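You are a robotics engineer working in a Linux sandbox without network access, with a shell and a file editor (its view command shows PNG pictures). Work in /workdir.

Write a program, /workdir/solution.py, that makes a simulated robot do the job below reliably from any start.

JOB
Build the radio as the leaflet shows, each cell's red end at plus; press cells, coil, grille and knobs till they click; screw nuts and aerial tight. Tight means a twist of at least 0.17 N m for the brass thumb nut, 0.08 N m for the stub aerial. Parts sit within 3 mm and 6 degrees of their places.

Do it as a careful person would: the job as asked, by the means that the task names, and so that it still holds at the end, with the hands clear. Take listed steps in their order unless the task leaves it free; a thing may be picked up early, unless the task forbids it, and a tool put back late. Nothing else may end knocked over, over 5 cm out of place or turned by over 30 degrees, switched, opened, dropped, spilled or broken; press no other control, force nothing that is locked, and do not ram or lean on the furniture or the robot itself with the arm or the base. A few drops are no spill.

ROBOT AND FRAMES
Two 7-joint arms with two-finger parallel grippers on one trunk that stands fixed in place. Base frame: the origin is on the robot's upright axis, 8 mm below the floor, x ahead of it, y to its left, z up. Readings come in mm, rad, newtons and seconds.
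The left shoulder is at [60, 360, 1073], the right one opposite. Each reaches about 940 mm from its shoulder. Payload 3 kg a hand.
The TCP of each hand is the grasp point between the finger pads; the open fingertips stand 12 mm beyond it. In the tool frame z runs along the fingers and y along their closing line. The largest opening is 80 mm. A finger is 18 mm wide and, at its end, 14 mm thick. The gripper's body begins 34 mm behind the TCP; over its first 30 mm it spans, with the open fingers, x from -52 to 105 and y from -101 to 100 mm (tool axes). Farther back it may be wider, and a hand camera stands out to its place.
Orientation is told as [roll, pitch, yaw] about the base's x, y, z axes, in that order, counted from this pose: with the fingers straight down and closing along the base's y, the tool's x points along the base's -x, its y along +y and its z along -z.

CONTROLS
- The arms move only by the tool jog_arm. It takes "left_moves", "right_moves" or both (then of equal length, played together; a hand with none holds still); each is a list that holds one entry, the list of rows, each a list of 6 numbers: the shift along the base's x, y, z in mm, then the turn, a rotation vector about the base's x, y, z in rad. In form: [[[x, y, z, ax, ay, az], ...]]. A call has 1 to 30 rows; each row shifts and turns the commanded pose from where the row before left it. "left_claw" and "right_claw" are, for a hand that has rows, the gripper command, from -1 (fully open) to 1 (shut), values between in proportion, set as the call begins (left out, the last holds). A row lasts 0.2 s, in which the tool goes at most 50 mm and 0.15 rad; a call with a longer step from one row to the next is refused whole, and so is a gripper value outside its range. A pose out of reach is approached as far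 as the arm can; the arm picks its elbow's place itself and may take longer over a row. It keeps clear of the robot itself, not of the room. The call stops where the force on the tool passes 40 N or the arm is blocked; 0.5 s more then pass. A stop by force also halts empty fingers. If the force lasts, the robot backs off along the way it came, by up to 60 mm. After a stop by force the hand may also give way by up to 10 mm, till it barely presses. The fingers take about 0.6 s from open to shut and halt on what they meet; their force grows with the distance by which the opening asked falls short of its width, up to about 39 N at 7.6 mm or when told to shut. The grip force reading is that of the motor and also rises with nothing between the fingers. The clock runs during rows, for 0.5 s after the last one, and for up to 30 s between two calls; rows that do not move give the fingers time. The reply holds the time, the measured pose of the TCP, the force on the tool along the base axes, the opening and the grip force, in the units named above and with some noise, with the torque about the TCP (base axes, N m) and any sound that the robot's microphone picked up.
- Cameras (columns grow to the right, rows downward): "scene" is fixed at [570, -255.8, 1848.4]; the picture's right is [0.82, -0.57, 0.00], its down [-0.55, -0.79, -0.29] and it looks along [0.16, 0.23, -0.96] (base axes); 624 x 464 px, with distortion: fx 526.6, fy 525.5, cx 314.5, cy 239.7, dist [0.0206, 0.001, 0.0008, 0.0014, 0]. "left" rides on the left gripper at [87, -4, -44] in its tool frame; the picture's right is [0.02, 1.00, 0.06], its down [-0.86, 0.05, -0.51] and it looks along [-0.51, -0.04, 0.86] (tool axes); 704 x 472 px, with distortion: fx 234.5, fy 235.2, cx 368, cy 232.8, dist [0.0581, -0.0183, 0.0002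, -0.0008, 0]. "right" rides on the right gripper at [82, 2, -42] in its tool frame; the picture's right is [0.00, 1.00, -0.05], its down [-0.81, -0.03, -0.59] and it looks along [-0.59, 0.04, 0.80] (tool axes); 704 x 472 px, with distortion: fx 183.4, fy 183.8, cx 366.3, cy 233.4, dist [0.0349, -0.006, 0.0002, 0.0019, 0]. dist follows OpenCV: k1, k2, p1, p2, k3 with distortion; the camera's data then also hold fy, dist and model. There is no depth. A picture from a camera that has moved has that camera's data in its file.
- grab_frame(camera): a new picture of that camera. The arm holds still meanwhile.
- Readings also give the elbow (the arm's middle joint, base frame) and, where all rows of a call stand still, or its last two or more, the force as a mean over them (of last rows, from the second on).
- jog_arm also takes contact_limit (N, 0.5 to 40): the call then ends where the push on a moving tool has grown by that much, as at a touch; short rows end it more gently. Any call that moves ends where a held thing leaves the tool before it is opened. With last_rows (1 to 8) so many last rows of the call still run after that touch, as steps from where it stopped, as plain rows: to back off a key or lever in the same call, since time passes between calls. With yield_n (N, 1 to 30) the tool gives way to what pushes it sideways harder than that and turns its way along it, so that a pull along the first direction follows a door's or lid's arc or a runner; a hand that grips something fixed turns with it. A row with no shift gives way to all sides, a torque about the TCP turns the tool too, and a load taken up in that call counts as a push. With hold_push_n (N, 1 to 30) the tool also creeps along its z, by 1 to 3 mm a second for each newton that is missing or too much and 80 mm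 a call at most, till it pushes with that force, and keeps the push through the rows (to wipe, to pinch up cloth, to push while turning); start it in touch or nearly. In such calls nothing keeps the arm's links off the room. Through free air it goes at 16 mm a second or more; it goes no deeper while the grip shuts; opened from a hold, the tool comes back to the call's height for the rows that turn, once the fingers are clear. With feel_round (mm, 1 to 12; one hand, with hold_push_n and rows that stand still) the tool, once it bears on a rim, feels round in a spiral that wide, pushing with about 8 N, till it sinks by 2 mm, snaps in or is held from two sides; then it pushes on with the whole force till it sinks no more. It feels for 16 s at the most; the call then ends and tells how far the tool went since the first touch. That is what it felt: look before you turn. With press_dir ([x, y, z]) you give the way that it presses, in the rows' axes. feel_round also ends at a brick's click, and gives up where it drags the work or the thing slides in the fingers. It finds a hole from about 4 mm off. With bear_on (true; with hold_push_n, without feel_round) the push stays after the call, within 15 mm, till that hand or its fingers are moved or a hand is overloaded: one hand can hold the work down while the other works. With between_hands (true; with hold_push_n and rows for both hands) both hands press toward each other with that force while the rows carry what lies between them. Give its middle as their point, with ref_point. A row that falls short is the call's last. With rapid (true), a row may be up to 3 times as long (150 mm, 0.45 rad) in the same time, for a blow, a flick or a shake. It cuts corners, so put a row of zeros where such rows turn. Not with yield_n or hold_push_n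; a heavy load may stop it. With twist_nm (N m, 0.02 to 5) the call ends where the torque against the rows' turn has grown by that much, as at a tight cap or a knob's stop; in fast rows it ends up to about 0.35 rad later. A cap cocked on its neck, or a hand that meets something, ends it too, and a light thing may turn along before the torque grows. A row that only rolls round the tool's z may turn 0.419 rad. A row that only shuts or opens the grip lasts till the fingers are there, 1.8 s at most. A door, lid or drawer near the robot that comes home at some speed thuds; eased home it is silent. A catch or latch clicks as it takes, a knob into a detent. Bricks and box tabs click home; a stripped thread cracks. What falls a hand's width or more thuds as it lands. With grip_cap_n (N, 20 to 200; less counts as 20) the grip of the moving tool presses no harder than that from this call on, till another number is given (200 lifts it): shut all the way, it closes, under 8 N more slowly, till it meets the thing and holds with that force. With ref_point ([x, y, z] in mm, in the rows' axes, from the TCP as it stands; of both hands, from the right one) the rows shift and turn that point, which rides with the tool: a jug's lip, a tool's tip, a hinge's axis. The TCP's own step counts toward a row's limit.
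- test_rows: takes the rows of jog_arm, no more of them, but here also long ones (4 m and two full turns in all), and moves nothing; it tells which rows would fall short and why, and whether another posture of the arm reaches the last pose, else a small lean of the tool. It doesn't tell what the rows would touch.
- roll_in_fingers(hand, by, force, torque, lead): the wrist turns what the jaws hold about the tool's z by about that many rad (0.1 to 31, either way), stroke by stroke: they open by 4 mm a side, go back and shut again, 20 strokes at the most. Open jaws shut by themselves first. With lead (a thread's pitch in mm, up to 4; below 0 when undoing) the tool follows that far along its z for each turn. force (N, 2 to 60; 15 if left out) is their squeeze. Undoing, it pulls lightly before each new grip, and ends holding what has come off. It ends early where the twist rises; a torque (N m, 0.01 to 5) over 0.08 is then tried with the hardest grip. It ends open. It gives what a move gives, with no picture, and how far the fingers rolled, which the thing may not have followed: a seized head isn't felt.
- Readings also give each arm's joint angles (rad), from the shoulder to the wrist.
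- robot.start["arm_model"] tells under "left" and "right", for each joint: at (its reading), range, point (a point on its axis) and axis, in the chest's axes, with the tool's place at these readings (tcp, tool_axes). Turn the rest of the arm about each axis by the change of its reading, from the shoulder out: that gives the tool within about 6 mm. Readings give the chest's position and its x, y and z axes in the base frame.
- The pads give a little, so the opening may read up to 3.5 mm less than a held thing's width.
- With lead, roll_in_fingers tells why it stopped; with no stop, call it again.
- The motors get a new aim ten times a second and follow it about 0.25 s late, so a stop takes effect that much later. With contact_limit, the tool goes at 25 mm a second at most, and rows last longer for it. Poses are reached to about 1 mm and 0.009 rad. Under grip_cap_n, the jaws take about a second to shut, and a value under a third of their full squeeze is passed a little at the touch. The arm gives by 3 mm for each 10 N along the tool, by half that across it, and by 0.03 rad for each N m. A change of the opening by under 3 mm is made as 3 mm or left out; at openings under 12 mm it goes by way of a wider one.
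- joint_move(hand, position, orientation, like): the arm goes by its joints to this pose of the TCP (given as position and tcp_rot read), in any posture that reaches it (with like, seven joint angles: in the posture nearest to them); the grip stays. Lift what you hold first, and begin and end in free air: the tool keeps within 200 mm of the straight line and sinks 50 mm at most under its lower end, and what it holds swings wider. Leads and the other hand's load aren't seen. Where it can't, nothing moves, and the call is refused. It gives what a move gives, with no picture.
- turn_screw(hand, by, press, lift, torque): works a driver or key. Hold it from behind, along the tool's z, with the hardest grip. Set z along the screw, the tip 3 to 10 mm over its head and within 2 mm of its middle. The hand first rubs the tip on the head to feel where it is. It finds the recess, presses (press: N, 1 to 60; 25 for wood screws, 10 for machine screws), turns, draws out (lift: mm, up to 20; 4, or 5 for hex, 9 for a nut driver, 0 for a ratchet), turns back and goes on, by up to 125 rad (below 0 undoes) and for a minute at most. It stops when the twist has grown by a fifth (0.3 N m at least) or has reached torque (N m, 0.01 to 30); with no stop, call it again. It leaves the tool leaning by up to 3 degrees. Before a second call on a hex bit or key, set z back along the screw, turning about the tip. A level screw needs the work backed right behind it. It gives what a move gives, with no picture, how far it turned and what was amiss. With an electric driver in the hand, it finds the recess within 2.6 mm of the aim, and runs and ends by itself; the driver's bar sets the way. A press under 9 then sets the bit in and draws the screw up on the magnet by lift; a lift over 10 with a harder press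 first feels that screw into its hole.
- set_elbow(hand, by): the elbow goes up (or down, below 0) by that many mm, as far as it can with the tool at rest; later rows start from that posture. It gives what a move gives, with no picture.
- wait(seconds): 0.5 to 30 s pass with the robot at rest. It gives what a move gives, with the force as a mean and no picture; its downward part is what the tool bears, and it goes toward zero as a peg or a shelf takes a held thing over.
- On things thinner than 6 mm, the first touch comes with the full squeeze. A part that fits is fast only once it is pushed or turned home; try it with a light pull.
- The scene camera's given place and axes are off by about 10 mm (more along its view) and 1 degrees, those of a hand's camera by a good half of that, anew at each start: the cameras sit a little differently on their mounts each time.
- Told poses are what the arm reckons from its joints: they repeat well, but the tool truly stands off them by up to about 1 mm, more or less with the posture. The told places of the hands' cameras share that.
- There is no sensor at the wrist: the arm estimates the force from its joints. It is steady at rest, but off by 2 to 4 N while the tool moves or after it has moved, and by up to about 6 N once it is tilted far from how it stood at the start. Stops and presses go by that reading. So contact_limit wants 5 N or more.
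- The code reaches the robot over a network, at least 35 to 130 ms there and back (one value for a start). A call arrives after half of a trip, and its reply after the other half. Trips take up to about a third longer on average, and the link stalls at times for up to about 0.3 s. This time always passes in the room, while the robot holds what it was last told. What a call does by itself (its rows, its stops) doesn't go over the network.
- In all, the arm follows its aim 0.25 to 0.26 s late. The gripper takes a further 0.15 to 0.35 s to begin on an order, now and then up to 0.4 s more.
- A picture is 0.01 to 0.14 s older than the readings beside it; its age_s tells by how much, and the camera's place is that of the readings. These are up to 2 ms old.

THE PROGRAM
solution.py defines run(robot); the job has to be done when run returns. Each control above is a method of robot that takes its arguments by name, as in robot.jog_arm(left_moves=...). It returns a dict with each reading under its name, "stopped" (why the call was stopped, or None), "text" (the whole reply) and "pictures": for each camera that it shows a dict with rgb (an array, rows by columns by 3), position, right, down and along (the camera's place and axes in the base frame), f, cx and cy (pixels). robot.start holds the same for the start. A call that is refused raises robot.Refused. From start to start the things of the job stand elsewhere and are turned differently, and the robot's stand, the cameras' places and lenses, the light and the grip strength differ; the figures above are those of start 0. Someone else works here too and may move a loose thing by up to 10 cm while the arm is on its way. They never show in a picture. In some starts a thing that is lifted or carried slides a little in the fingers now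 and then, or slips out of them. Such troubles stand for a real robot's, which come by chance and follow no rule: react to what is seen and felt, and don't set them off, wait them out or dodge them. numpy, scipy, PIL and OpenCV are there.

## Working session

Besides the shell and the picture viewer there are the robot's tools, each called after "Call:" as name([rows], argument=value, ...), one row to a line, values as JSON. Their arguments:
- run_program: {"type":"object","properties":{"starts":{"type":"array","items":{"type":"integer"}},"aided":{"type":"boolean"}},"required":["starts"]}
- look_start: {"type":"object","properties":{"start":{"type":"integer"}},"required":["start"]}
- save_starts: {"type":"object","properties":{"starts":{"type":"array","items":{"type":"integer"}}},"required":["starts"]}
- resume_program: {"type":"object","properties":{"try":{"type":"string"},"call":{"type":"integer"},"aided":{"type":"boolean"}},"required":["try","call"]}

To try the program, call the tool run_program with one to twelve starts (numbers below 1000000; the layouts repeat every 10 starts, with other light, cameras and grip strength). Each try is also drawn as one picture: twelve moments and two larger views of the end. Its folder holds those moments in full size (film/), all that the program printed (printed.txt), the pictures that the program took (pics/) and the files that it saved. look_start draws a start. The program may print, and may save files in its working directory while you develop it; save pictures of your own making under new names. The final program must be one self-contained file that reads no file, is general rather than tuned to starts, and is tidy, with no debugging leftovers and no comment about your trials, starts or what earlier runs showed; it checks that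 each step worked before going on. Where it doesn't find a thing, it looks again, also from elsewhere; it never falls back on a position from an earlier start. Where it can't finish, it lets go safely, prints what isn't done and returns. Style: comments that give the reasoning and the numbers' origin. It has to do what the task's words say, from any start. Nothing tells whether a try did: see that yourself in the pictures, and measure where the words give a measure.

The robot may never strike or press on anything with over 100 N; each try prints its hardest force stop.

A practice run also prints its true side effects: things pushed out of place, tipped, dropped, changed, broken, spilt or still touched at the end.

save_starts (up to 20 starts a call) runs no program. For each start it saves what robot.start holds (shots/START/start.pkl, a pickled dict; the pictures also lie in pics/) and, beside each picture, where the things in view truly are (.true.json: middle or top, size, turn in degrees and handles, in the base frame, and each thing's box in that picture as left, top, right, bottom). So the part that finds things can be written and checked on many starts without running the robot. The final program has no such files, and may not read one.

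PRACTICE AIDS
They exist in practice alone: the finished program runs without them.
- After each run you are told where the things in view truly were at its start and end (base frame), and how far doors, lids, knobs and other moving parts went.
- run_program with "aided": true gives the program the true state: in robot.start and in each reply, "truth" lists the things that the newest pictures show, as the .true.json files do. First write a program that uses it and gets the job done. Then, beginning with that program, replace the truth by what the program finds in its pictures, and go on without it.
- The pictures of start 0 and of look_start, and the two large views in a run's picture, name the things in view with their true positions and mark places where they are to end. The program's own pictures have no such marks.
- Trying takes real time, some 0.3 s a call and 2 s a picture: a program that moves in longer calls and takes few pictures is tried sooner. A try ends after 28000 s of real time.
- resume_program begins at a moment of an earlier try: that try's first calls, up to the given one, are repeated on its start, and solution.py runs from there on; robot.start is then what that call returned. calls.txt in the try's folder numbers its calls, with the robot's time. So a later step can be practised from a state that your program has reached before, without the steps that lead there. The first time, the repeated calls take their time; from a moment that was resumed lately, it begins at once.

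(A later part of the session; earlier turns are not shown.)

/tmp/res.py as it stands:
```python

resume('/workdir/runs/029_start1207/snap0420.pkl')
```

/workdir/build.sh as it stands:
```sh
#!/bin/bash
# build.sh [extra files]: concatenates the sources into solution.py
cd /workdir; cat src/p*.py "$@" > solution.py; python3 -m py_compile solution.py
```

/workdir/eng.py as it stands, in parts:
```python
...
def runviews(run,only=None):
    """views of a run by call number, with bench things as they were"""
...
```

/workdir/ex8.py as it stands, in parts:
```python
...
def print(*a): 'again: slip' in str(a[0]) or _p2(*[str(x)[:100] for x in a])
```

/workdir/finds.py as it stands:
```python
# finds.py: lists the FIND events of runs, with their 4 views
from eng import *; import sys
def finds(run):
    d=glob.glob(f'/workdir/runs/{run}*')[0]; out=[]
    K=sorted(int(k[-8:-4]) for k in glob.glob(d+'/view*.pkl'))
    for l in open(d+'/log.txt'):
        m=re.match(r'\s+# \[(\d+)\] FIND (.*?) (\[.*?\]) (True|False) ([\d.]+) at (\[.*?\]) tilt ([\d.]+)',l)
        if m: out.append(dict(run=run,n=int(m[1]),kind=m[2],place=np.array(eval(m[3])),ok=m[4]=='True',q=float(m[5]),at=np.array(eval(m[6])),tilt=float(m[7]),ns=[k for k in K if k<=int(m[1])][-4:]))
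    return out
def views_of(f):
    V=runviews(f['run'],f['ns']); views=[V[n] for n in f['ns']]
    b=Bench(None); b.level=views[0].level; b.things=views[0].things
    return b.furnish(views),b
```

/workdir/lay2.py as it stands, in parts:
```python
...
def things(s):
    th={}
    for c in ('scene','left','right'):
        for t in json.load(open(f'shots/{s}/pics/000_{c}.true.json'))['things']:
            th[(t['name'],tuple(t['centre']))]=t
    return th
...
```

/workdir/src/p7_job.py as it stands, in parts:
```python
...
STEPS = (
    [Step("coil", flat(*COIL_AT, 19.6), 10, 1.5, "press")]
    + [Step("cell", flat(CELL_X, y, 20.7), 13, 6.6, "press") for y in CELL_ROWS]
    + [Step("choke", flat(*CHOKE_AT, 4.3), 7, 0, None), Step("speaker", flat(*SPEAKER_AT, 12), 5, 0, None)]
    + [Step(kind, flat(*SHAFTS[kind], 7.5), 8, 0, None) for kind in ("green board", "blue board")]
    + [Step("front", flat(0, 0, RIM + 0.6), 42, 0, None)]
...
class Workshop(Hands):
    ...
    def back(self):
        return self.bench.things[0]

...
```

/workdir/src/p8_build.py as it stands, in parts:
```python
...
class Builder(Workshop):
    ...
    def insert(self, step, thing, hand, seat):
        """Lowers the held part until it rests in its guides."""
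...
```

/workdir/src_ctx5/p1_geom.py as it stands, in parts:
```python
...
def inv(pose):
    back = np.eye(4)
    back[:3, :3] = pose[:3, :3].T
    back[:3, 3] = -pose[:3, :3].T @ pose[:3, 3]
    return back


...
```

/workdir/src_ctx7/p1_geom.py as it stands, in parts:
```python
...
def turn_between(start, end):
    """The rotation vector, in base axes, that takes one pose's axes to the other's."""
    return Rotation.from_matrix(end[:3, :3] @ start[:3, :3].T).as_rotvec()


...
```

```bash
cd /workdir && cat res.sh devrun.py ex8.py && ls runs/034_start1305/snap* && grep -n '^#' runs/034_start1308/log.txt | sed -n 1,400p | awk 'length<220' | sed -n 40,140p
```

```text
#!/bin/bash
cd /workdir; printf "\nresume('/workdir/runs/$1/snap%04d.pkl')\n" $2 > /tmp/res.py; ./build.sh devrun.py /tmp/res.py


# ---- dev only
import pickle, json, os, time, traceback
def extra(r): return ' | '.join(l for l in r['text'].split('\n') if l.strip() and not re.match(r'(left_|right_|chest|left j|right j|time)',l))
def brief(r,h):
    return '%s j%s %s rpy %s F %s op %s g %s %s'%(r['time'],np.round(r[h+'_joint angles'][:3],1).tolist(),r[h+'_position'],r[h+'_tcp_rot'],r[h+'_wrist_force'],r[h+'_opening'],r[h+'_grip_force'],extra(r)[:260])
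_call=Arms.call; NCALL=[0]; LOG=open('log.txt','w')
def _logged(self,control,**a):
    r=_call(self,control,**a); NCALL[0]+=1
    h=a.get('hand') or a.get('camera') or ('left' if 'left_moves' in a else 'right')
    rows=a.get(h+'_moves'); o={k:(round(v,2) if isinstance(v,float) else v) for k,v in a.items() if not k.endswith('_moves') and k not in('press_dir','hand','camera')}
    LOG.write('%d %s %s %s %s -> %s\n'%(NCALL[0],control[:4],h,'%dr %s'%(len(rows[0]),np.round(np.sum(rows[0],0),2).tolist()) if rows else '',o or '',brief(r,h) if control!='grab_frame' and 'time' in r else '')); LOG.flush()
    return r
Arms.call=_logged
_print=print
def note(*a): _print('   # [%d]'%NCALL[0],*a,file=LOG); LOG.flush()
def print(*a,**k):
    _print('[%d]'%NCALL[0],*[str(x)[:170] for x in a],**k); note('!!',*a)
_look=Bench.look
def _look2(self,hand):
    v=_look(self,hand)
    pickle.dump(dict(tool=v.tool,opening=self.arms.opening(hand),hand=hand,mount=v.lens.mount,colour=v.lens.bench_colour,level=self.level,bias=v.lens.bias,things=[(t.kind,t.pose,bool(t.fitted),isinstance(t.carrier,functools.partial)) for t in self.things]),open('view%04d.pkl'%NCALL[0],'wb'))
    return v
Bench.look=_look2
def snap(B):
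    b=B.bench
    pickle.dump(dict(n=NCALL[0],aim=B.arms.aim,lenses={h:(l.mount,l.bench_colour,l.bias) for h,l in B.arms.lenses.items()},level=b.level,clutter=b.clutter,bare=b.bare,home=B.home,things=[(t.kind,t.pose,t.fitted and tuple(t.fitted)) for t in b.things],todo=[tuple(s) for s in B.todo]),open('snap%04d.pkl'%NCALL[0],'wb'))
def restore(B,d):
    b=B.bench; NCALL[0]=d['n']; B.arms.aim=d['aim']; b.level=d['level']; b.clutter=d['clutter']; b.bare=d['bare']
    b.ground=Ground([],*WORK_AREA,b.level,5); B.todo=[Step(*s) for s in d['todo']]; B.home=d['home']
    for h,(m,c,z) in d['lenses'].items(): L=B.arms.lenses[h]; L.mount=m; L.bench_colour=c; L.bias=z
    for k,p,f in d['things']:
        t=Thing(k,p); b.things.append(t)
        if f: t.fitted=Step(*f); t.put(p,B.on_radio)
R=lambda x,n=1: np.round(x,n).tolist()
def _wrap(cls,name,before=None,after=None):
    f=getattr(cls,name)
    def g(self,*a,**k):
        m=before(self,*a,**k) if before else None
        r=f(self,*a,**k)
        if after: after(self,m,r,*a,**k)
        return r
    setattr(cls,name,g)
LAST={}
_fm=fit_model
def fit_model(*a,**k):
    r=_fm(*a,**k); LAST['s']=(LAST.get('s',[])+[round(r[1],2)])[-3:]; return r
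_ex=examine
def examine(*a,**k):
    r=_ex(*a,**k); LAST['q']=(R(r[0][:3,3]-a[2][:3,3]),round(r[1],2)); return r
_cal=calibrate
def calibrate(*a):
    r=_cal(*a); LAST['c']=round(r[2],2); return r
_et=examine_tumbled
def examine_tumbled(*a,**k):
    r=_et(*a,**k); LAST['q']=(R(r[0][:3,3]-a[2][:3,3]),round(r[1],2),'at',R(r[0][:3,3]),'tilt',R(tilt_of(r[0]),2)); return r
_wrap(Bench,'refit',None,lambda s,m,r,v,t,reach: (reach!=4 or LAST['q'][1]<.4) and note('refit',t.kind,*LAST['q']))
_wrap(Bench,'check_side',None,lambda s,m,r,v,t: 0)
_wrap(Builder,'turn_over',lambda s,t,g: note('TURN OVER',t.kind),lambda s,m,r,t,g: note('turned',R(t.place,0),LAST['q']))
_wrap(Builder,'inspect',None,lambda s,m,r,k,p: note('FIND',k,R(p,0),bool(r[1]>SURE),round(r[1],2),'at',R(r[0][:3,3]),'tilt',R(tilt_of(r[0]),2)))
_wrap(Bench,'review',None,lambda s,m,r,v: note('REVIEW missing',s.missing(),'new',[(t.kind,*map(int,t.place[:2])) for t in r]))
_wrap(Builder,'learn_lens',None,lambda s,m,r,h,*a: note('calibrated',h,R(s.arms.lenses[h].mount[:3,3]),R(r[0][:3,3]),LAST['c']))
_wrap(Builder,'check_hold',lambda s,h,v:s.held[h].pose,lambda s,m,r,h,v: note('hold',R((inv(v.tool)@s.held[h].pose-inv(v.tool)@m)[:3,3]),R(turn_between(m,s.held[h].pose),3),LAST['s']))
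_wrap(Builder,'measure_radio',lambda s,*a:s.back.pose,lambda s,m,r,*a: note('radio',R(s.back.place-m[:3,3]),LAST['s'][-1]))
_wrap(Builder,'measure_seated',None,lambda s,m,r,v,t,seat,h: note('seated',t.kind,R((inv(s.back.pose@seat)@t.pose)[:3,3]),LAST['s'][-1]))
_wrap(Builder,'take',lambda s,t,g: note('take',t.kind,g.hand,R(t.place,0),'lean',R(lean_of(t.pose@g.local),2),R(lean_of(g.local),2),R(g.local[:3,3])),lambda s,m,r,t,g: note('took',g.width,s.arms.opening(g.hand)))
_wrap(Builder,'shift',lambda s,t,*a: note('SHIFT',t.kind,R(t.place,0)),lambda s,m,r,t,*a: note('shifted to',R(t.place,0)))
_wrap(Builder,'clear_the_way',None,lambda s,m,r,t,*a: note('GOAL',t.kind,R(t.place,0),'->',R(r[0][:3,3],0)))
_wrap(Builder,'fit',lambda s,st:(snap(s),note('STEP',st.kind,'cpu',round(time.process_time()))))
_wrap(Builder,'place_radio',lambda s:snap(s))
_wrap(Builder,'height_over',None,lambda s,m,r,t,seat: LAST.get('h')!=round(r,1) and (LAST.update(h=round(r,1)),note('height',t.kind,R((inv(s.back.pose@seat)@t.pose)[:3,3]))))
_wrap(Builder,'insert',lambda s,*a:LAST.update(n=NCALL[0]),lambda s,m,r,st,*a: note('INSERTED',st.kind,'calls',NCALL[0]-LAST['n']))
def resume(path):
    def build(self):
        restore(self,pickle.load(open(path,'rb')))
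        if len(self.todo)==len(STEPS): self.attempt(lambda _: self.place_radio())
        while self.todo:
            self.attempt(lambda _: self.fit(self.todo[0])); self.todo.pop(0)
    Builder.build=build


# dev: lets parts go in mid-carry, to practise the recovery
_go=Hands.go; _ins=Builder.insert; DROP={}
def _insert(self,step,thing,hand,seat):
    if 'rng' not in DROP: DROP['rng']=np.random.default_rng(int(self.arms.robot.start['left_position'][0]*10)); DROP['done']=set()
    key=(step.kind,tuple(step.seat[:2,3])); DROP['now']=key not in DROP['done'] and DROP['rng'].random()<CHANCE.get(step.kind,0); DROP['done'].add(key)
    try: return _ins(self,step,thing,hand,seat)
    finally: DROP['now']=False
def _go2(self,hand,*goals,**o):
    if DROP.get('now') and len(goals)>1 and self.held[hand]:
        DROP['now']=False; k=DROP['rng'].integers(1,len(goals)+1); _go(self,hand,*goals[:k],**o)
        print('DROP',self.held[hand].kind,'%d/%d'%(k,len(goals)))
        self.arms.move(hand,*(goals[k:k+3] or [raised(goals[-1],.1)]),**o,**{hand+'_claw':float(max(-1,1-(self.arms.opening(hand)+14)/40))})
        self.arms.set_opening(hand,0); self.slipped[hand]=True; raise Trouble('slip')
    return _go(self,hand,*goals,**o)
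Hands.go=_go2; Builder.insert=_insert
CHANCE={'coil':.7,'cell':.5,'choke':.7,'speaker':.7,'green board':.7,'blue board':.7,'front':.6,'nut':.5,'grille':.7,'red knob':.7,'white knob':.7,'aerial':.8}
_p2=print
def print(*a): 'again: slip' in str(a[0]) or _p2(*[str(x)[:100] for x in a])
runs/034_start1305/snap0048.pkl
runs/034_start1305/snap0066.pkl
runs/034_start1305/snap0117.pkl
runs/034_start1305/snap0170.pkl
runs/034_start1305/snap0259.pkl
runs/034_start1305/snap0314.pkl
runs/034_start1305/snap0378.pkl
runs/034_start1305/snap0443.pkl
runs/034_start1305/snap0503.pkl
runs/034_start1305/snap0531.pkl
runs/034_start1305/snap0564.pkl
runs/034_start1305/snap0605.pkl
runs/034_start1305/snap0656.pkl
runs/034_start1305/snap0686.pkl
runs/034_start1305/snap0797.pkl
runs/034_start1305/snap0845.pkl
runs/034_start1305/snap0914.pkl
runs/034_start1305/snap0985.pkl
runs/034_start1305/snap1012.pkl
runs/034_start1305/snap1063.pkl
runs/034_start1305/snap1091.pkl
runs/034_start1305/snap1152.pkl
runs/034_start1305/snap1193.pkl
runs/034_start1305/snap1233.pkl
runs/034_start1305/snap1273.pkl
runs/034_start1305/snap1314.pkl
runs/034_start1305/snap1354.pkl
runs/034_start1305/snap1394.pkl
runs/034_start1305/snap1435.pkl
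runs/034_start1305/snap1475.pkl
runs/034_start1305/snap1515.pkl
runs/034_start1305/snap1556.pkl
```

```bash
cd /workdir && cat runs/034_start1308/printed.txt | head -40; grep '   #' runs/034_start1308/log.txt | awk -F'[][]' '$2>=440 && $2<=830' | cut -c1-190 | grep -v 'hold\|height' | head -90
```

```text
[77] DROP coil 9/12
[130] Trying again: the fingers shut to 20.7 mm on the coil.
[170] Trying again: the fingers shut to 20.4 mm on the coil.
[290] DROP cell 3/14
[368] DROP choke 1/6
[471] DROP green board 17/18
[532] Trying again: the green board isn't to be seen.
[622] Trying again: the fingers met something on the way down to the green board.
[666] Trying again: the fingers met something on the way down to the green board.
[705] Trying again: the radio isn't where it was.
[811] Trying again: the radio isn't where it was.
[896] Trying again: the fingers met something on the way down to the green board.
[985] Trying again: the fingers met something on the way down to the green board.
[1111] Trying again: the green board isn't to be seen.
[1229] Trying again: the green board isn't to be seen.
[1341] Trying again: the green board isn't to be seen.
[1468] Trying again: the green board isn't to be seen.
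[1468] Given up: no attempt worked.
[1470] Not fitted: green board, blue board, front, nut, nut, grille, red knob, white knob, aerial
   # [440] refit speaker [-0.1, -0.1, 0.2] 0.81
   # [440] refit speaker [0.0, 0.1, 0.0] 0.84
   # [444] took 56 54.9
   # [449] radio [-0.3, 0.9, 0.0] 0.81
   # [454] INSERTED speaker calls 10
   # [458] seated speaker [-0.3, -0.4, 0.1] 0.93
   # [458] STEP green board cpu 44
   # [458] take green board left [817.0, 330.0, 725.0] lean -0.0 -0.0 [0.0, 0.0, 23.0]
   # [462] refit green board [-0.5, 1.0, 0.7] 0.7
   # [465] refit green board [0.2, -0.4, -0.1] 0.67
   # [465] refit green board [-0.1, 0.1, 0.1] 0.68
   # [469] took 18 17.1
   # [471] !! DROP green board 17/18
   # [494] radio [-0.1, -0.6, -0.3] 0.74
   # [494] REVIEW missing ['green board'] new []
   # [506] FIND green board [693.0, -26.0, 726.0] False 0.24 at [678.3, -72.1, 763.5] tilt 2.21
   # [519] FIND green board [655.0, -35.0, 726.0] False 0.29 at [670.9, -88.9, 757.2] tilt 1.98
   # [532] FIND green board [760.0, -435.0, 726.0] False 0.23 at [762.0, -444.7, 746.6] tilt 0.76
   # [532] STEP green board cpu 63
   # [532] !! Trying again: the green board isn't to be seen.
   # [553] radio [0.0, -0.1, 0.3] 0.78
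   # [553] REVIEW missing [] new [('green board', 787, -459)]
   # [565] FIND green board [787.0, -460.0, 726.0] False 0.15 at [754.0, -439.0, 746.7] tilt 0.9
   # [578] FIND green board [693.0, -26.0, 726.0] False 0.17 at [665.2, -45.3, 746.6] tilt 1.6
   # [592] FIND green board [610.0, 20.0, 726.0] True 0.55 at [666.7, -57.5, 733.5] tilt 0.01
   # [592] STEP green board cpu 84
   # [592] SHIFT green board [667.0, -57.0, 734.0]
   # [592] take green board left [667.0, -57.0, 734.0] lean 0.01 -0.0 [0.0, 0.0, 38.0]
   # [596] refit green board [0.0, 0.6, -0.1] 0.57 at [666.7, -56.9, 733.4] tilt 0.01
   # [599] refit green board [0.2, -0.3, -0.1] 0.6 at [666.9, -57.2, 733.4] tilt 0.01
   # [599] refit green board [-0.1, 0.1, 0.1] 0.59 at [666.8, -57.1, 733.4] tilt 0.01
   # [604] took 6 6.6
   # [612] shifted to [818.0, 332.0, 726.0]
   # [612] take green board left [818.0, 332.0, 726.0] lean -0.0 -0.0 [0.0, 0.0, 23.0]
   # [616] refit green board [3.6, -4.2, 0.6] 0.36
   # [619] refit green board [-0.4, 0.6, -0.1] 0.35
   # [619] refit green board [-0.0, 0.1, 0.2] 0.33
   # [622] !! Trying again: the fingers met something on the way down to the green board.
   # [642] radio [-0.8, 0.4, 1.1] 0.61
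   # [642] refit blue board [-2.2, 3.3, -0.2] 0.03
   # [642] refit green board [1.4, 1.5, 0.8] 0.22
   # [642] REVIEW missing ['blue board'] new []
   # [655] FIND blue board [880.0, 257.0, 726.0] True 0.73 at [954.7, 349.5, 725.6] tilt 0.01
   # [655] STEP green board cpu 95
   # [655] take green board left [823.0, 329.0, 728.0] lean -0.0 -0.0 [0.0, 0.0, 23.0]
   # [663] refit green board [0.0, 0.0, 0.0] 0.0
   # [666] !! Trying again: the fingers met something on the way down to the green board.
   # [686] radio [-0.2, -0.6, 1.0] 0.62
   # [686] refit green board [0.6, 1.6, 0.3] 0.22
   # [686] REVIEW missing [] new []
   # [686] STEP green board cpu 97
   # [686] take green board left [823.0, 331.0, 728.0] lean -0.0 -0.0 [0.0, 0.0, 23.0]
   # [695] refit green board [0.0, 0.0, 0.0] 0.0
   # [700] took 18 18.1
   # [705] !! Trying again: the radio isn't where it was.
   # [736] radio [0.9, 6.1, -2.5] 0.73
   # [736] refit green board [-3.6, -1.5, 0.1] 0.19
   # [736] REVIEW missing [] new [('green board', 788, -460)]
   # [748] FIND green board [789.0, -461.0, 726.0] False 0.17 at [766.2, -444.5, 740.7] tilt 0.64
   # [761] FIND green board [736.0, 284.0, 726.0] False 0.23 at [727.5, 290.4, 755.4] tilt 1.99
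   # [774] FIND green board [720.0, 295.0, 726.0] True 0.59 at [729.9, 279.3, 734.8] tilt 0.03
   # [774] STEP green board cpu 121
   # [774] SHIFT green board [730.0, 279.0, 735.0]
   # [774] take green board left [730.0, 279.0, 735.0] lean -0.02 -0.0 [-0.2, 0.2, 24.0]
   # [778] refit green board [0.0, -0.0, -0.1] 0.66 at [729.9, 279.3, 734.7] tilt 0.03
   # [781] refit green board [-0.4, 0.0, -0.2] 0.69 at [729.5, 279.3, 734.5] tilt 0.03
   # [781] refit green board [0.2, -0.2, -0.3] 0.68 at [729.7, 279.2, 734.2] tilt 0.03
   # [786] took 18 17.1
   # [795] shifted to [614.0, 285.0, 726.0]
   # [795] take green board left [614.0, 285.0, 726.0] lean -0.0 -0.0 [0.0, 0.0, 23.0]
   # [799] refit green board [3.0, -3.3, 0.4] 0.47
   # [802] refit green board [-0.1, -0.9, 0.3] 0.28
   # [802] refit green board [0.0, 1.2, 1.8] 0.45
   # [806] took 18 17.4
   # [811] !! Trying again: the radio isn't where it was.
```

```bash
cd /workdir && awk '($1>=596 && $1<=624) || /# \[(60|61)/' runs/034_start1308/log.txt | cut -c1-260; ls runs/034_start1308/view06[0-2]*; cat show.py
```

```text
596 grab left   -> 
597 jog_ left 3r [0.48, 0.26, -70.06, 0.01, 0.01, 0.01]  -> 1019.6 j[1.0, 1.1, -0.6] [667.9, -56.6, 802.3] rpy [0.005, -0.004, -0.866] F [0.2, -1.6, -0.4] op 36.3 g 0.1 
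598 jog_ left 1r [0.0, 0.0, 0.0, 0.0, 0.0, 0.0]  -> 1020.3 j[1.0, 1.1, -0.6] [667.8, -56.3, 802.3] rpy [0.005, -0.004, -0.866] F [0.4, -1.7, -0.4] op 36.3 g 0.0 
599 grab left   -> 
600 jog_ left 1r [0.0, 0.0, 0.0, 0.0, 0.0, 0.0] {'left_claw': 0.55} -> 1021.6 j[1.0, 1.1, -0.6] [667.8, -56.3, 802.4] rpy [0.005, -0.004, -0.866] F [0.5, -1.6, -0.6] op 18.2 g 0.0 
601 jog_ left 1r [-0.01, 0.08, 0.0, -0.01, -0.0, -0.01]  -> 1022.4 j[1.0, 1.1, -0.6] [667.7, -56.4, 802.5] rpy [0.009, -0.01, -0.874] F [1.1, -1.2, -0.6] op 18.2 g 0.0 
602 jog_ left 9r [0.1, 0.08, -32.17, 0.0, -0.0, -0.0] {'contact_limit': 7} -> 1024.7 j[1.0, 1.1, -0.6] [668.3, -56.2, 769.3] rpy [0.01, -0.01, -0.873] F [1.1, -1.8, 1.2] op 18.2 g 0.0 
603 jog_ left 2r [-1.17, -0.63, 1.36, -0.0, 0.0, 0.0]  -> 1025.7 j[1.0, 1.1, -0.6] [666.7, -57.0, 770.6] rpy [0.011, -0.011, -0.874] F [1.4, -1.7, -0.5] op 18.2 g 0.2 
604 jog_ left 1r [0.0, 0.0, 0.0, 0.0, 0.0, 0.0] {'left_claw': 1.0} -> 1026.9 j[1.0, 1.1, -0.6] [666.8, -56.9, 770.6] rpy [0.006, -0.003, -0.874] F [1.0, -1.8, -0.6] op 6.6 g 35.5 
   # [604] took 6 6.6
605 jog_ left 2r [0.0, 0.0, 32.7, 0.0, 0.0, 0.0]  -> 1028.8 j[1.0, 1.1, -0.6] [666.8, -57.2, 803.2] rpy [-0.012, -0.007, -0.873] F [1.0, -2.0, -10.0] op 7.1 g 35.6 
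606 jog_ left 22r [150.69, 388.85, -24.54, 0.0, 0.0, 0.38]  -> 1033.8 j[0.5, 1.2, -0.7] [818.1, 331.5, 779.4] rpy [0.012, 0.0, -0.49] F [-0.2, -4.0, -5.0] op 6.6 g 36.0 
607 jog_ left 1r [0.0, 0.0, 0.0, 0.0, 0.0, 0.0]  -> 1034.6 j[0.5, 1.2, -0.7] [817.0, 331.5, 778.5] rpy [0.005, -0.004, -0.492] F [0.2, -3.5, -4.9] op 6.6 g 35.9 
608 grab left   -> 
   # [608] hold [0.8, -0.3, -2.8] [-0.038, -0.067, -0.043] [0.41, 0.52, 0.22]
609 jog_ left 1r [2.58, -1.59, -9.8, 0.03, 0.07, 0.05]  -> 1035.5 j[0.4, 1.3, -0.7] [821.2, 330.3, 773.5] rpy [0.012, 0.07, -0.444] F [1.6, -0.7, 1.6] op 6.7 g 36.5 
610 jog_ left 5r [0.0, 0.0, -10.0, 0.0, -0.0, -0.0] {'contact_limit': 6} -> 1036.8 j[0.4, 1.3, -0.7] [821.5, 330.4, 771.9] rpy [0.003, 0.073, -0.445] F [1.6, -1.3, -2.5] op 6.6 g 36.7 stopped in row 4 (left hand): the force on the tool changed by as much as wa
611 jog_ left 1r [0.0, 0.0, 0.0, 0.0, 0.0, 0.0] {'left_claw': 0.53} -> 1037.8 j[0.4, 1.3, -0.7] [820.4, 329.8, 771.1] rpy [0.002, 0.075, -0.445] F [1.6, -1.7, -0.9] op 18.6 g 0.1 
612 jog_ left 3r [0.0, 0.0, 60.0, 0.0, 0.0, 0.0]  -> 1038.9 j[0.4, 1.2, -0.7] [820.1, 329.5, 830.9] rpy [0.002, 0.073, -0.445] F [2.4, -2.3, -0.3] op 18.6 g 0.1 
   # [612] shifted to [818.0, 332.0, 726.0]
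   # [612] take green board left [818.0, 332.0, 726.0] lean -0.0 -0.0 [0.0, 0.0, 23.0]
613 jog_ left 7r [-2.94, 1.14, 34.01, -0.05, -0.05, -0.57]  -> 1041.0 j[0.5, 1.0, -0.7] [817.4, 330.6, 865.3] rpy [-0.006, 0.005, -1.009] F [0.6, -1.4, -0.9] op 18.6 g 0.2 
614 jog_ left 1r [0.0, 0.0, 0.0, 0.0, 0.0, 0.0] {'left_claw': -0.2} -> 1042.1 j[0.5, 1.0, -0.7] [816.8, 331.0, 865.3] rpy [-0.006, 0.005, -1.009] F [1.8, -1.5, 0.1] op 47.6 g 0.1 
615 jog_ left 1r [0.0, 0.0, 0.0, 0.0, 0.0, 0.0]  -> 1042.9 j[0.5, 1.0, -0.7] [816.8, 331.1, 865.3] rpy [-0.006, 0.005, -1.009] F [1.8, -1.4, 0.1] op 47.6 g 0.1 
616 grab left   -> 
   # [616] refit green board [3.6, -4.2, 0.6] 0.36
617 jog_ left 3r [3.59, -4.24, -69.41, -0.0, 0.0, -0.07]  -> 1044.2 j[0.4, 1.2, -0.6] [821.2, 327.4, 796.2] rpy [-0.005, 0.009, -1.081] F [-0.2, -2.6, 0.5] op 47.6 g 0.1 
618 jog_ left 1r [0.0, 0.0, 0.0, 0.0, 0.0, 0.0]  -> 1044.9 j[0.4, 1.2, -0.6] [821.0, 327.3, 796.2] rpy [-0.005, 0.009, -1.081] F [-0.3, -2.8, 0.3] op 47.6 g 0.2 
619 grab left   -> 
   # [619] refit green board [-0.4, 0.6, -0.1] 0.35
   # [619] refit green board [-0.0, 0.1, 0.2] 0.33
620 jog_ left 1r [0.0, 0.0, 0.0, 0.0, 0.0, 0.0] {'left_claw': 0.25} -> 1046.2 j[0.4, 1.2, -0.6] [821.0, 327.3, 796.3] rpy [-0.005, 0.009, -1.081] F [-0.4, -2.8, 0.3] op 29.5 g 0.1 
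621 jog_ left 1r [-0.43, 0.68, 0.0, -0.0, 0.0, -0.01]  -> 1047.0 j[0.4, 1.2, -0.6] [821.0, 327.3, 796.3] rpy [-0.005, 0.009, -1.089] F [0.0, -3.0, 0.2] op 29.5 g 0.1 
622 jog_ left 12r [0.0, 0.0, -46.89, 0.0, -0.0, -0.0] {'contact_limit': 7} -> 1050.2 j[0.4, 1.2, -0.6] [820.4, 327.8, 754.3] rpy [-0.005, 0.007, -1.089] F [-0.6, -2.8, 1.9] op 29.7 g 0.4 stopped in row 12 (left hand): the force on the tool changed by as much a
623 jog_ left 6r [0.0, 0.0, 101.61, 0.0, 0.0, 0.0]  -> 1052.0 j[0.4, 1.0, -0.6] [820.5, 327.9, 855.0] rpy [-0.005, 0.009, -1.089] F [0.7, -1.6, -2.6] op 29.5 g 0.0 
624 jog_ left 9r [-190.18, 17.23, 53.64, 0.17, 0.16, 0.59]  -> 1054.4 j[0.9, 0.6, -1.0] [630.1, 344.8, 908.5] rpy [-0.005, 0.244, -0.505] F [1.8, -2.0, 0.0] op 29.5 g 0.0 
runs/034_start1308/view0608.pkl
runs/034_start1308/view0616.pkl
runs/034_start1308/view0619.pkl
runs/034_start1308/view0626.pkl
runs/034_start1308/view0629.pkl
from eng import *; from mont import mont; import sys
def show(run,ns,kinds=None,size=640,cols=3,raw=False,pad=25):
    V=runviews(run); ims=[]
    for n in ns:
        k=min(V,key=lambda m:abs(m-n)); v=V[k]
        if raw or not v.things: im=cv2.rotate(cv2.imread(v.path),cv2.ROTATE_180); im=cv2.resize(im,None,fx=size/704,fy=size/704,interpolation=cv2.INTER_CUBIC)
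        else: im=draw(v,[(t.solids,t.pose) for t in v.things if (t.kind in kinds if kinds else t.held or t.fitted or t.kind=='back')],size,pad)
        cv2.putText(im,str(k),(3,16),0,.6,(0,255,255),2); ims.append(im)
    mont(ims,cols,1,rot=False)
if __name__=='__main__':
    a=sys.argv; o=dict(x.split('=') for x in a[2:] if '=' in x)
    show(a[1],[int(x) for x in a[2:] if '=' not in x],o['k'].split(',') if 'k' in o else None,int(o.get('s',640)),int(o.get('c',3)),'raw' in o,int(o.get('p',25)))
```

```bash
cd /workdir && timeout 100 python3 show.py 034_start1308 599 608 616 619 629 641 raw=1 s=560 c=3
```

```text
(no output)
```

View /workdir/v/a.png

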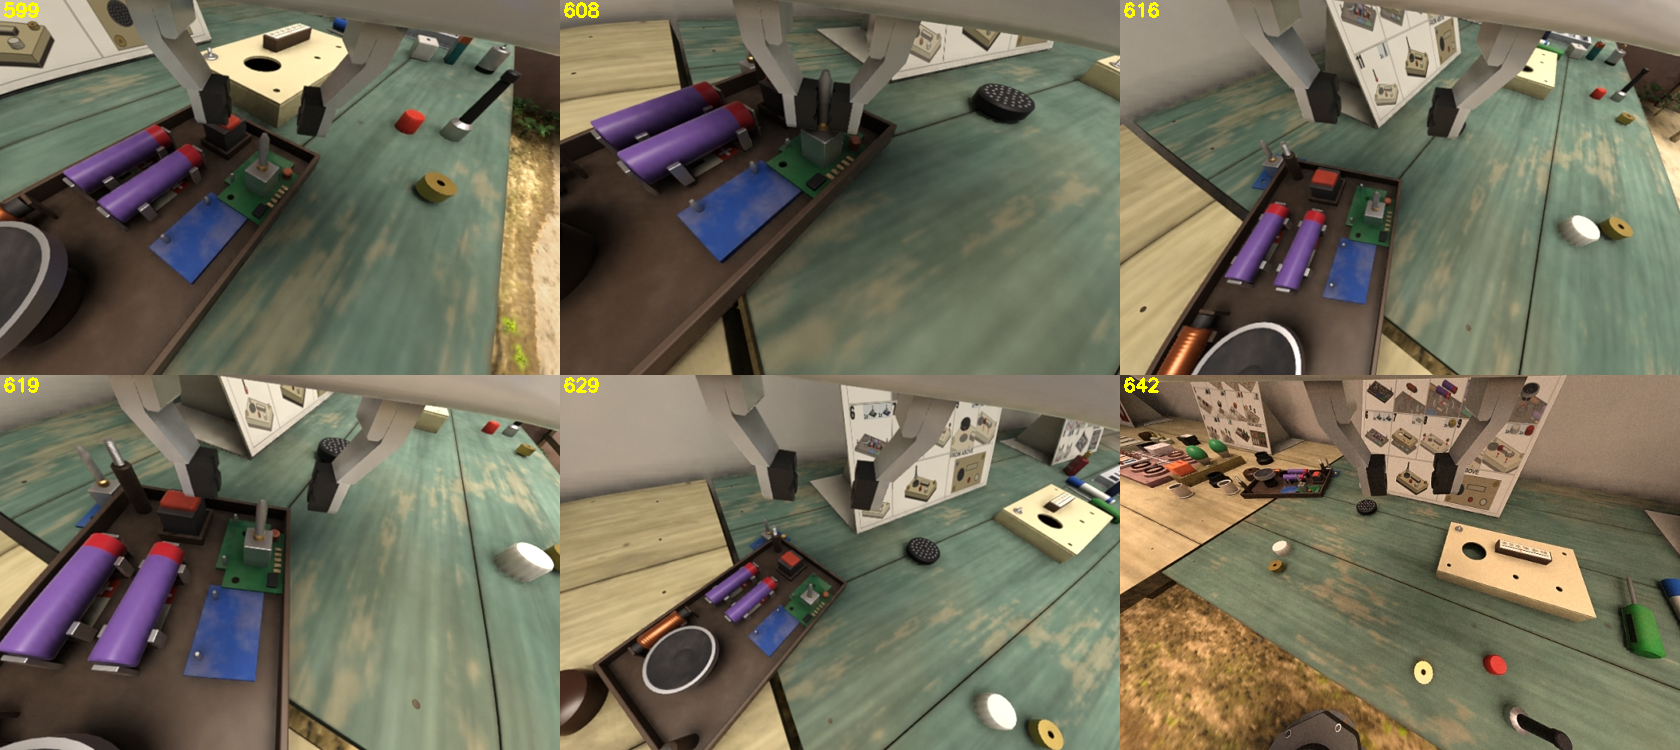

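```bash
cd /workdir
cat eng.py; cat > /tmp/a.py <<'E'
import sys; sys.path.insert(0,'/workdir')
from eng import *
V=runviews('034_start1308')
for n in (596,599):
    v=V[n]; back=v.things[0].pose
    g=[t for t in v.things if t.kind=='green board'][0]
    st=[s for s in STEPS if s.kind=='green board'][0]
    off=inv(back@st.seat)@g.pose
    print(off[:3,3].round(2),turn_between(np.eye(4),off).round(3))
E
timeout 100 python3 /tmp/a.py; sed -n '/^def examine(/,$p' src/p3_vision.py
```

```text
import glob,json,os,copy
_src=''.join(open(f).read() for f in sorted(glob.glob('/workdir/src/p[1-9]*.py')))
exec(compile(_src,'src','exec'))
import devlib
R0=np.diag([-1.,1,-1])
@functools.cache
def told_mount(start,h):
    import pickle
    d=pickle.load(open(f'/workdir/shots/{start}/start.pkl','rb'))
    T=frame(d[h+'_position']);T[:3,:3]=Rotation.from_euler('xyz',d[h+'_tcp_rot']).as_matrix()@R0
    return View(d['pictures'][h],Lens(),T,80).on_tool
def loadview(path,start,mounts,opening=80):
    h=path[:-4].split('_')[-1]; p=devlib.loadpic(path)
    v=View(p,mounts[h],np.eye(4),opening); v.hand=h; v.tool=v.on_tool@inv(told_mount(start,h)); v.on_tool=told_mount(start,h); v.name=path.split('/')[-1][:-4]; return v
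def draw(v,items,scale=3,pad=25,rot=True):
    """items: list of (solids,pose); crop round them"""
    v=copy.copy(v); v.others=[o for o in v.others if not any(np.allclose(o[2],p) for _,p in items)]
    px=[Outline(v,s,p).pixels(inv(v.camera)@p) for s,p in items]; A=np.vstack(px)
    if not len(A): A=np.array([[300,200],[400,300.]])
    lo=np.maximum(A.min(0)-pad,0).astype(int);hi=np.minimum(A.max(0)+pad,v.shape).astype(int)
    im=np.clip(v.image[lo[1]:hi[1],lo[0]:hi[0],::-1]*1.25,0,255).astype(np.uint8)
    if scale>20: scale=scale/max(hi-lo)
    im=cv2.resize(im,None,fx=scale,fy=scale,interpolation=cv2.INTER_CUBIC)
    for q in np.vstack(px):
        c=((q-lo+.5)*scale-.5); cv2.circle(im,tuple((c*16).astype(int)),12,(0,255,255),-1,cv2.LINE_AA,4)
    return cv2.rotate(im,cv2.ROTATE_180) if rot else im
def runviews(run,only=None):
    """views of a run by call number, with bench things as they were"""
    import pickle
    d=glob.glob(f'/workdir/runs/{run}*')[0]; P=[p for p in sorted(glob.glob(d+'/pics/*.png'),key=lambda p:int(p.split('/')[-1].split('_')[0])) if not p.split('/')[-1].startswith('000_')]
    K=sorted(glob.glob(d+'/view*.pkl')); P=P[len(P)-len(K):]; out={}
    for p,k in zip(P,K):
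        n=int(k[-8:-4])
        if only is not None and n not in only: continue
        m=pickle.load(open(k,'rb')); L=Lens(); L.mount=m['mount']; L.bench_colour=m['colour']; L.bias=m.get('bias',np.zeros(3))
        v=View(devlib.loadpic(p),L,m['tool'],m['opening']); v.hand=m['hand']; v.level=m['level']; v.path=p
        v.things=[]
        for kind,pose,f,held in m['things']:
            t=Thing(kind,pose); t.fitted=f; t.held=held; v.things.append(t)
        v.others=[(t,t.solids,t.pose) for t in v.things]; out[n]=v
    return out
class _FakeRobot:
    start={h+k:v for h in SIDE for k,v in (('_position',[450,470*SIDE[h],1020]),('_tcp_rot',[0,0,0]),('_opening',80))}
def snapB(run,n):
    import pickle
    d=pickle.load(open(glob.glob(f'/workdir/runs/{run}*/snap{n:04d}.pkl')[0],'rb')); B=Builder(_FakeRobot()); b=B.bench
    B.arms.aim=d['aim']; b.level=d['level']; b.clutter=d['clutter']; b.bare=d['bare']; b.ground=Ground([],*WORK_AREA,b.level,5)
    for k,p,f in d['things']:
        t=Thing(k,p); b.things.append(t)
        if f and k!='back': t.fitted=Step(*f); t.put(p,lambda: b.things[0].pose)
    B.todo=[Step(*s) for s in d['todo']]; B.home=d.get('home',{})
    return B
[-13.96  -9.38  -0.23] [ 0.009 -0.009 -0.009]
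[-14.56  -9.24  -0.3 ] [0.003 0.005 0.002]
def examine(views, kind, pose, reach, key=None, flips=False):
    """Fits a part that lies within reach mm of this pose. Returns its pose and the fit's quality."""
    outline, results = OUTLINES[kind], []
    turn = 0 if outline.is_round else min(0.25, reach / outline.radius)
    for flip in (0, np.pi) if flips and kind in FLIPPED else (0,):
        fitted, support = fit_model(views, MODELS[kind], pose @ flat(0, 0, 0, flip), (reach, reach, 0, turn),
                                    (reach + 2, reach + 2, 0.7, 2 * turn + 0.01 * (not outline.is_round) + 1e-6), key)
        results.append((fitted, support * colour_fit(views, kind, fitted, key)))
    return max(results, key=lambda result: result[1])


# ---------------------------------------------------------------- finding a part that has fallen


def orientations(kind):
    """All the ways in which a part may lie, in steps of about 12 mm at its rim."""
    outline = OUTLINES[kind]
    step, steepest = min(0.4, 12 / outline.radius), 0.5 if kind == "front" else np.pi / 2 if kind in REST else np.pi
    for tilt in np.linspace(0, steepest, round(steepest / step) + 1):
        cone, circle = (spaced(0, 2 * np.pi, step / max(sine, 1e-3)) for sine in (np.sin(tilt), 1))
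        yaws, spins = (cone, (0,)) if outline.is_round else (circle, LENGTHWISE if kind in REST else cone)
        for yaw, spin in itertools.product(yaws, spins):
            yield flat(0, 0, 0, yaw) @ frame(turn=(0, tilt, 0)) @ flat(0, 0, 0, spin)


def accounted_for(view):
    """Marks the pixels that show a known thing in its own colour."""
    covers = collections.defaultdict(lambda: np.zeros(view.labels.shape, np.uint8))
    for _, solids, pose in view.others:
        for solid in solids:
            corners = apply(pose @ solid.pose, np.vstack([solid.rim(level, 6)[0] for level in (0, 1)]))
            pixels, seen = view.in_picture(corners)
            paints = {"drab"} if solid is DIAL else set(solid.paint) - {None}
            for paint in paints if seen.any() else ():
                cv2.fillConvexPoly(covers[paint], cv2.convexHull(np.round(pixels).astype(np.int32)), 1)
    known, tint = np.zeros(view.labels.shape, bool), view.measures()[2]
    for paint, cover in covers.items():
        cover = (cover > 0) & shows(view.labels, paint)
        if paint == "cream" and cover.any():  # white goes by the same name, but is bluer by about 0.15
            cover &= tint < np.median(tint[cover]) + 0.08
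        known |= cover
    return cv2.dilate(known.astype(np.uint8), np.ones((3, 3), np.uint8))


def paint_votes(view, kind, points):
    """For each paint of a part: 3 where a point shows in it (2 if on a known thing), 0 in another, 1 if hidden."""
    labels, known = view.paints_at(points), view.sample(view.project(points), accounted_for(view))
    for _, solids, pose in view.others:
        if solids is MODELS["front"]:  # nothing else hides much
            labels[hidden(solids[:1], apply(inv(pose), view.camera[:3, 3]), apply(inv(pose), points), -3)] = UNSEEN
    return np.array([np.where(shows(labels, paint), 3 - known, labels == UNSEEN) for paint in painted_points(kind)],
                    np.int16)


def tumbled_poses(views, kind, place, cloud, reach=90, count=24):
    """The poses, at any tilt, on the bench or on the cloud near a place, at which a part's colours fit best."""
    outline = OUTLINES[kind]
    step = np.clip(outline.radius / 8, 3, 8)
    pad, wide, high = (int(size / step) + 1 for size in (outline.radius, reach, 75 + outline.height / 2))
    ranges = [np.arange(-pad, high + pad)] + [np.arange(-wide - pad, wide + pad)] * 2
    cells = np.stack(np.meshgrid(*ranges, indexing="ij"), -1).reshape(-1, 3)[:, [1, 2, 0]]
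    # In the flattened block, a shift in space is a shift of the index, which makes the sums fast.
    strides = np.array([len(ranges[2]), 1, len(ranges[2]) ** 2])
    inner = np.flatnonzero((np.abs(cells[:, :2]).max(1) < wide) & (cells[:, 2] > 0) & (cells[:, 2] < high))
    first, span = inner[0], inner[-1] + 1 - inner[0]
    # No part lies higher than what there is under it.
    tops, props = np.zeros((2 * (wide + pad),) * 2), (cloud - place) / step
    props = props[np.abs(props[:, :2]).max(1) < wide + pad]
    np.maximum.at(tops, tuple((props[:, :2] + wide + pad).astype(int).T), props[:, 2])
    tops = cv2.dilate(tops, np.ones((2 * pad + 1,) * 2))[tuple((cells[inner, :2] + wide + pad).T)]
    votes = [(unit(view.camera[:3, 3] - place), points - outline.middle, outward, vote) for view in views
             for (points, outward), vote in zip(painted_points(kind).values(),
                                                paint_votes(view, kind, place + step * cells))]
    found, skin = [], skin_of(kind) - outline.middle
    for turn in orientations(kind):
        total, used = np.zeros(span, np.int16), 0
        for eye, points, outward, vote in votes:
            # Points are picked evenly over what shows; small patches of a paint tell much, so they get more.
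            shown = np.cumsum(np.maximum(outward @ (turn[:3, :3].T @ eye), 0))
            picks = np.searchsorted(shown, np.arange(0.5, shown[-1], np.sqrt(len(points)) / 6))
            for offset in np.round(apply(turn, points[picks]) / step).astype(int) @ strides + first:
                total += vote[offset:offset + span]
            used += len(picks)
        feet = cells[inner, 2] + (skin @ turn[2, :3]).min() / step
        resting = inner[(feet > -1) & (feet < tops + 2)]
        best = resting[total[resting - first].argmax()]
        found.append((total[best - first] - 1.5 * used, frame(place + step * cells[best]) @ turn))
    poses, tilts, alike = [], collections.Counter(), min(0.6, 18 / outline.radius)
    for _, pose in sorted(found, key=lambda entry: -entry[0]):
        # Most parts come to rest on foot, side or head, so some of each of these poses are always tried.
        tilt = round(tilt_of(pose) / np.pi, 2)
        wanted = len(poses) < count or tilts[tilt] < {0: 4, 0.5: 8, 1: 4}.get(tilt, 0)
        if wanted and not any(length(pose[:3, 3] - other[:3, 3]) < 10 and length(turn_between(pose, other)) < alike
                              for other in poses):
            poses.append(pose)
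            tilts[tilt] += 1
    return [pose @ frame(-outline.middle) for pose in poses]


def examine_tumbled(views, kind, pose, reach, key=None):
    """Like examine, for a part that may be off in height and tilt as well."""
    outline = OUTLINES[kind]
    turns = np.array([not outline.is_round, kind not in REST, True]) * 1.5 / outline.radius
    pose, support = fit_model(views, MODELS[kind], pose, reach * np.r_[1, 1, 1, turns],
                              (reach + 1) * np.r_[1, 1, 1, turns + 1e-6], key, pose @ frame(outline.middle))
    if kind in REST:  # a rod is the same all round, so its y is laid level
        pose = pose @ frame(turn=(-np.arctan2(pose[2, 1], pose[2, 2]), 0, 0))
    return pose, support * colour_fit(views, kind, pose, key)
```

```bash
cd /workdir && f(){ grep '   #' runs/$1/log.txt | awk -F'[][]' -v a=$2 -v b=$3 '$2>=a && $2<=b' | cut -c4-170 | grep -v 'hold\|height\|STEP\|radio \|REVIEW\|SHIFT'; }; f 034_start1308 77 215; echo; cat runs/034_start1306/printed.txt | cut -c1-120; sed -n '/^def withdrawn/,/^$/p' src/*.py
```

```text
# [77] !! DROP coil 9/12
# [113] FIND coil [711.0, 51.0, 726.0] True 0.62 at [726.8, 58.2, 745.2] tilt 0.41
# [113] take coil left [727.0, 58.0, 745.0] lean -0.19 -0.6 [5.2, 0.0, 6.4]
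# [117] refit coil [-0.3, 0.4, -0.4] 0.58 at [726.5, 58.6, 744.8] tilt 0.41
# [120] refit coil [-0.6, 0.3, 0.1] 0.7 at [725.9, 58.9, 745.0] tilt 0.41
# [120] refit coil [-0.1, 0.1, 0.2] 0.67 at [725.7, 59.1, 745.2] tilt 0.4
# [130] !! Trying again: the fingers shut to 20.7 mm on the coil.
# [151] take coil left [726.0, 57.0, 745.0] lean -0.19 -0.6 [5.2, 0.0, 6.4]
# [157] refit coil [0.4, -0.2, 0.2] 0.58 at [726.5, 57.0, 745.6] tilt 0.4
# [160] refit coil [-0.2, 0.5, 0.4] 0.77 at [726.3, 57.5, 746.0] tilt 0.41
# [160] refit coil [-0.1, 0.1, 0.3] 0.72 at [726.1, 57.6, 746.2] tilt 0.41
# [170] !! Trying again: the fingers shut to 20.4 mm on the coil.
# [190] take coil left [726.0, 57.0, 745.0] lean 0.02 -0.4 [-20.1, 0.0, 9.1]
# [195] refit coil [1.1, -0.4, 0.3] 0.66 at [727.0, 56.7, 745.7] tilt 0.42
# [198] refit coil [-0.1, 0.2, 0.4] 0.67 at [726.8, 56.9, 746.1] tilt 0.41
# [198] refit coil [0.0, -0.0, 0.0] 0.67 at [726.9, 56.8, 746.2] tilt 0.41
# [203] took 15.3 14.1
# [212] shifted to [556.0, 61.0, 734.0]
# [212] take coil left [556.0, 61.0, 734.0] lean -0.0 -0.0 [0.0, 0.0, 6.5]

[53] Trying again: the coil isn't where it was.
[131] DROP coil 3/11
[208] DROP cell 10/10
[326] DROP choke 4/8
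[427] DROP speaker 8/8
[487] DROP green board 12/18
[537] Trying again: the fingers met something on the way down to the green board.
[563] Trying again: the green board isn't where it was.
[605] Trying again: the fingers met something on the way down to the green board.
[636] Trying again: the fingers met something on the way down to the green board.
[662] Trying again: the green board isn't where it was.
[704] Trying again: the fingers met something on the way down to the green board.
[757] Trying again: the green board isn't to be seen.
[831] Trying again: the green board isn't to be seen.
[972] DROP blue board 7/11
[1075] DROP front 1/13
[1232] DROP nut 1/8
[1465] DROP aerial 18/18
[1552] The radio is built.
def withdrawn(tool, height):
    """The hand this much higher, on the way that leads straight out from between its fingers."""
    way = UP - tool[:3, 1] * tool[2, 1]
    return frame(way * height / way[2]) @ tool
```

```bash
cd /workdir && f(){ grep '   #' runs/$1/log.txt | awk -F'[][]' -v a=$2 -v b=$3 '$2>=a && $2<=b' | cut -c4-170 | grep -v 'hold\|height\|STEP\|radio \|REVIEW\|SHIFT'; }; f 034_start1306 487 900; cat find2.py
```

```text
# [487] !! DROP green board 12/18
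# [510] refit aerial [-0.1, 0.0, -0.1] 0.38
# [524] FIND green board [663.0, 21.0, 736.0] True 0.57 at [639.2, -12.8, 761.4] tilt 2.02
# [524] take green board right [639.0, -13.0, 761.0] lean 0.52 -1.5 [-0.6, 8.6, 17.6]
# [531] refit green board [0.4, 0.5, 0.4] 0.59 at [639.6, -12.3, 761.8] tilt 2.03
# [534] refit green board [-0.5, -0.3, 0.9] 0.42 at [639.1, -12.6, 762.7] tilt 2.04
# [534] refit green board [-0.1, 0.0, 0.1] 0.44 at [638.9, -12.6, 762.7] tilt 2.04
# [537] !! Trying again: the fingers met something on the way down to the green board.
# [559] refit green board [-0.4, -0.2, 0.5] 0.24 at [638.5, -12.8, 763.3] tilt 2.05
# [559] take green board right [639.0, -13.0, 763.0] lean 0.15 -1.9 [-0.5, 7.8, 18.5]
# [563] refit green board [0.1, 0.1, -0.6] 0.2 at [638.6, -12.8, 762.6] tilt 2.03
# [563] !! Trying again: the green board isn't where it was.
# [595] FIND green board [639.0, -13.0, 736.0] True 0.49 at [639.1, -12.7, 761.6] tilt 2.01
# [595] take green board right [639.0, -13.0, 762.0] lean 0.51 -1.5 [-0.8, 8.6, 17.7]
# [599] refit green board [0.3, -0.2, 0.4] 0.59 at [639.5, -12.9, 762.0] tilt 2.03
# [602] refit green board [-0.7, -0.1, 0.8] 0.39 at [638.8, -13.0, 762.8] tilt 2.04
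# [602] refit green board [0.3, 0.0, -0.1] 0.43 at [639.0, -13.0, 762.6] tilt 2.04
# [605] !! Trying again: the fingers met something on the way down to the green board.
# [626] refit green board [-0.7, -0.4, 0.5] 0.23 at [638.4, -13.3, 763.1] tilt 2.05
# [626] take green board right [638.0, -13.0, 763.0] lean 0.05 -2.0 [-0.5, 8.3, 18.3]
# [630] refit green board [0.6, -0.7, -0.1] 0.2 at [639.0, -14.0, 763.0] tilt 2.04
# [633] refit green board [-0.3, 0.1, -0.1] 0.3 at [638.7, -13.9, 762.9] tilt 2.02
# [633] refit green board [-0.0, 0.0, 0.1] 0.33 at [638.6, -13.9, 763.1] tilt 2.03
# [636] !! Trying again: the fingers met something on the way down to the green board.
# [658] refit green board [-0.3, 0.1, 0.3] 0.24 at [638.4, -13.9, 763.4] tilt 2.04
# [658] take green board right [638.0, -14.0, 763.0] lean 0.14 -1.9 [-0.4, 7.8, 18.6]
# [662] refit green board [0.2, 0.1, -0.3] 0.2 at [638.5, -13.8, 763.1] tilt 2.04
# [662] !! Trying again: the green board isn't where it was.
# [694] FIND green board [638.0, -14.0, 736.0] True 0.49 at [639.3, -13.3, 761.7] tilt 2.01
# [694] take green board right [639.0, -13.0, 762.0] lean 0.51 -1.5 [-0.8, 8.7, 17.7]
# [698] refit green board [0.5, -0.0, 0.0] 0.55 at [639.8, -13.3, 761.7] tilt 2.03
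# [701] refit green board [0.0, -0.4, 1.0] 0.37 at [639.8, -13.7, 762.7] tilt 2.01
# [701] refit green board [-0.5, -0.1, 0.1] 0.36 at [639.3, -13.8, 762.7] tilt 2.04
# [704] !! Trying again: the fingers met something on the way down to the green board.
# [725] refit aerial [-0.0, -0.5, -0.2] 0.38
# [725] refit green board [-0.8, -0.2, 0.4] 0.24 at [638.5, -14.0, 763.1] tilt 2.03
# [725] take green board right [638.0, -14.0, 763.0] lean 0.14 -1.9 [-0.5, 7.9, 18.6]
# [729] refit green board [0.3, -0.3, 0.2] 0.2 at [638.7, -14.3, 763.4] tilt 2.04
# [732] refit green board [0.4, 0.0, 0.1] 0.32 at [639.2, -14.3, 763.4] tilt 2.02
# [732] refit green board [-0.7, -0.2, 0.4] 0.36 at [638.5, -14.5, 763.9] tilt 2.03
# [736] took 18 17.3
# [757] FIND green board [564.0, -148.0, 736.0] False 0.27 at [634.2, -93.5, 757.3] tilt 0.53
# [757] shifted to [564.0, -148.0, 736.0]
# [757] !! Trying again: the green board isn't to be seen.
# [791] FIND green board [562.0, -147.0, 736.0] False 0.27 at [635.0, -93.6, 756.1] tilt 0.53
# [804] FIND green board [564.0, -148.0, 736.0] False 0.22 at [639.1, -92.5, 760.5] tilt 0.58
# [818] FIND green board [560.0, -135.0, 736.0] False 0.26 at [634.0, -92.5, 757.4] tilt 0.54
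# [831] FIND green board [550.0, -65.0, 736.0] False 0.21 at [628.3, -85.9, 773.2] tilt 2.14
# [831] !! Trying again: the green board isn't to be seen.
# [864] FIND green board [562.0, -147.0, 736.0] False 0.26 at [634.1, -93.6, 757.5] tilt 0.52
# [877] FIND green board [564.0, -148.0, 736.0] False 0.25 at [633.2, -86.0, 756.3] tilt 0.51
# [890] FIND green board [590.0, -200.0, 736.0] True 0.44 at [561.8, -147.4, 735.6] tilt 0.01
# find2.py RUN N : pictures, labels/votes and candidates of a FIND
from finds import *; from mont import mont
f=[f for f in finds(sys.argv[1]) if f['n']==int(sys.argv[2])][0]; views,b=views_of(f); kind=f['kind']
P=tumbled_poses(views,kind,f['place'],b.cloud())
print([(*np.round(apply(p,OUTLINES[kind].middle)).astype(int).tolist(),round(tilt_of(p),1)) for p in P])
ims=[];ls=[]
col=np.array([(90,120,70),(120,160,190),(0,0,0),(160,160,160),(255,255,255),(30,50,90),(255,0,0),(0,200,0),(0,200,230),(0,100,220),(0,0,255),(200,0,160)],np.uint8)
for v in views:
    im=cv2.imread(v.path); c=v.project(np.array([f['place']+[0,0,30]]))[0].astype(int)
    x0=int(np.clip(c[0]-200,0,304)); y0=int(np.clip(c[1]-150,0,172))
    ims.append(cv2.rotate(im[y0:y0+300,x0:x0+400],cv2.ROTATE_180)); ls.append(cv2.rotate((col[v.labels]//(1+2*accounted_for(v)[...,None]))[y0:y0+300,x0:x0+400],cv2.ROTATE_180))
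mont(ims+ls,4,1,rot=False)
```

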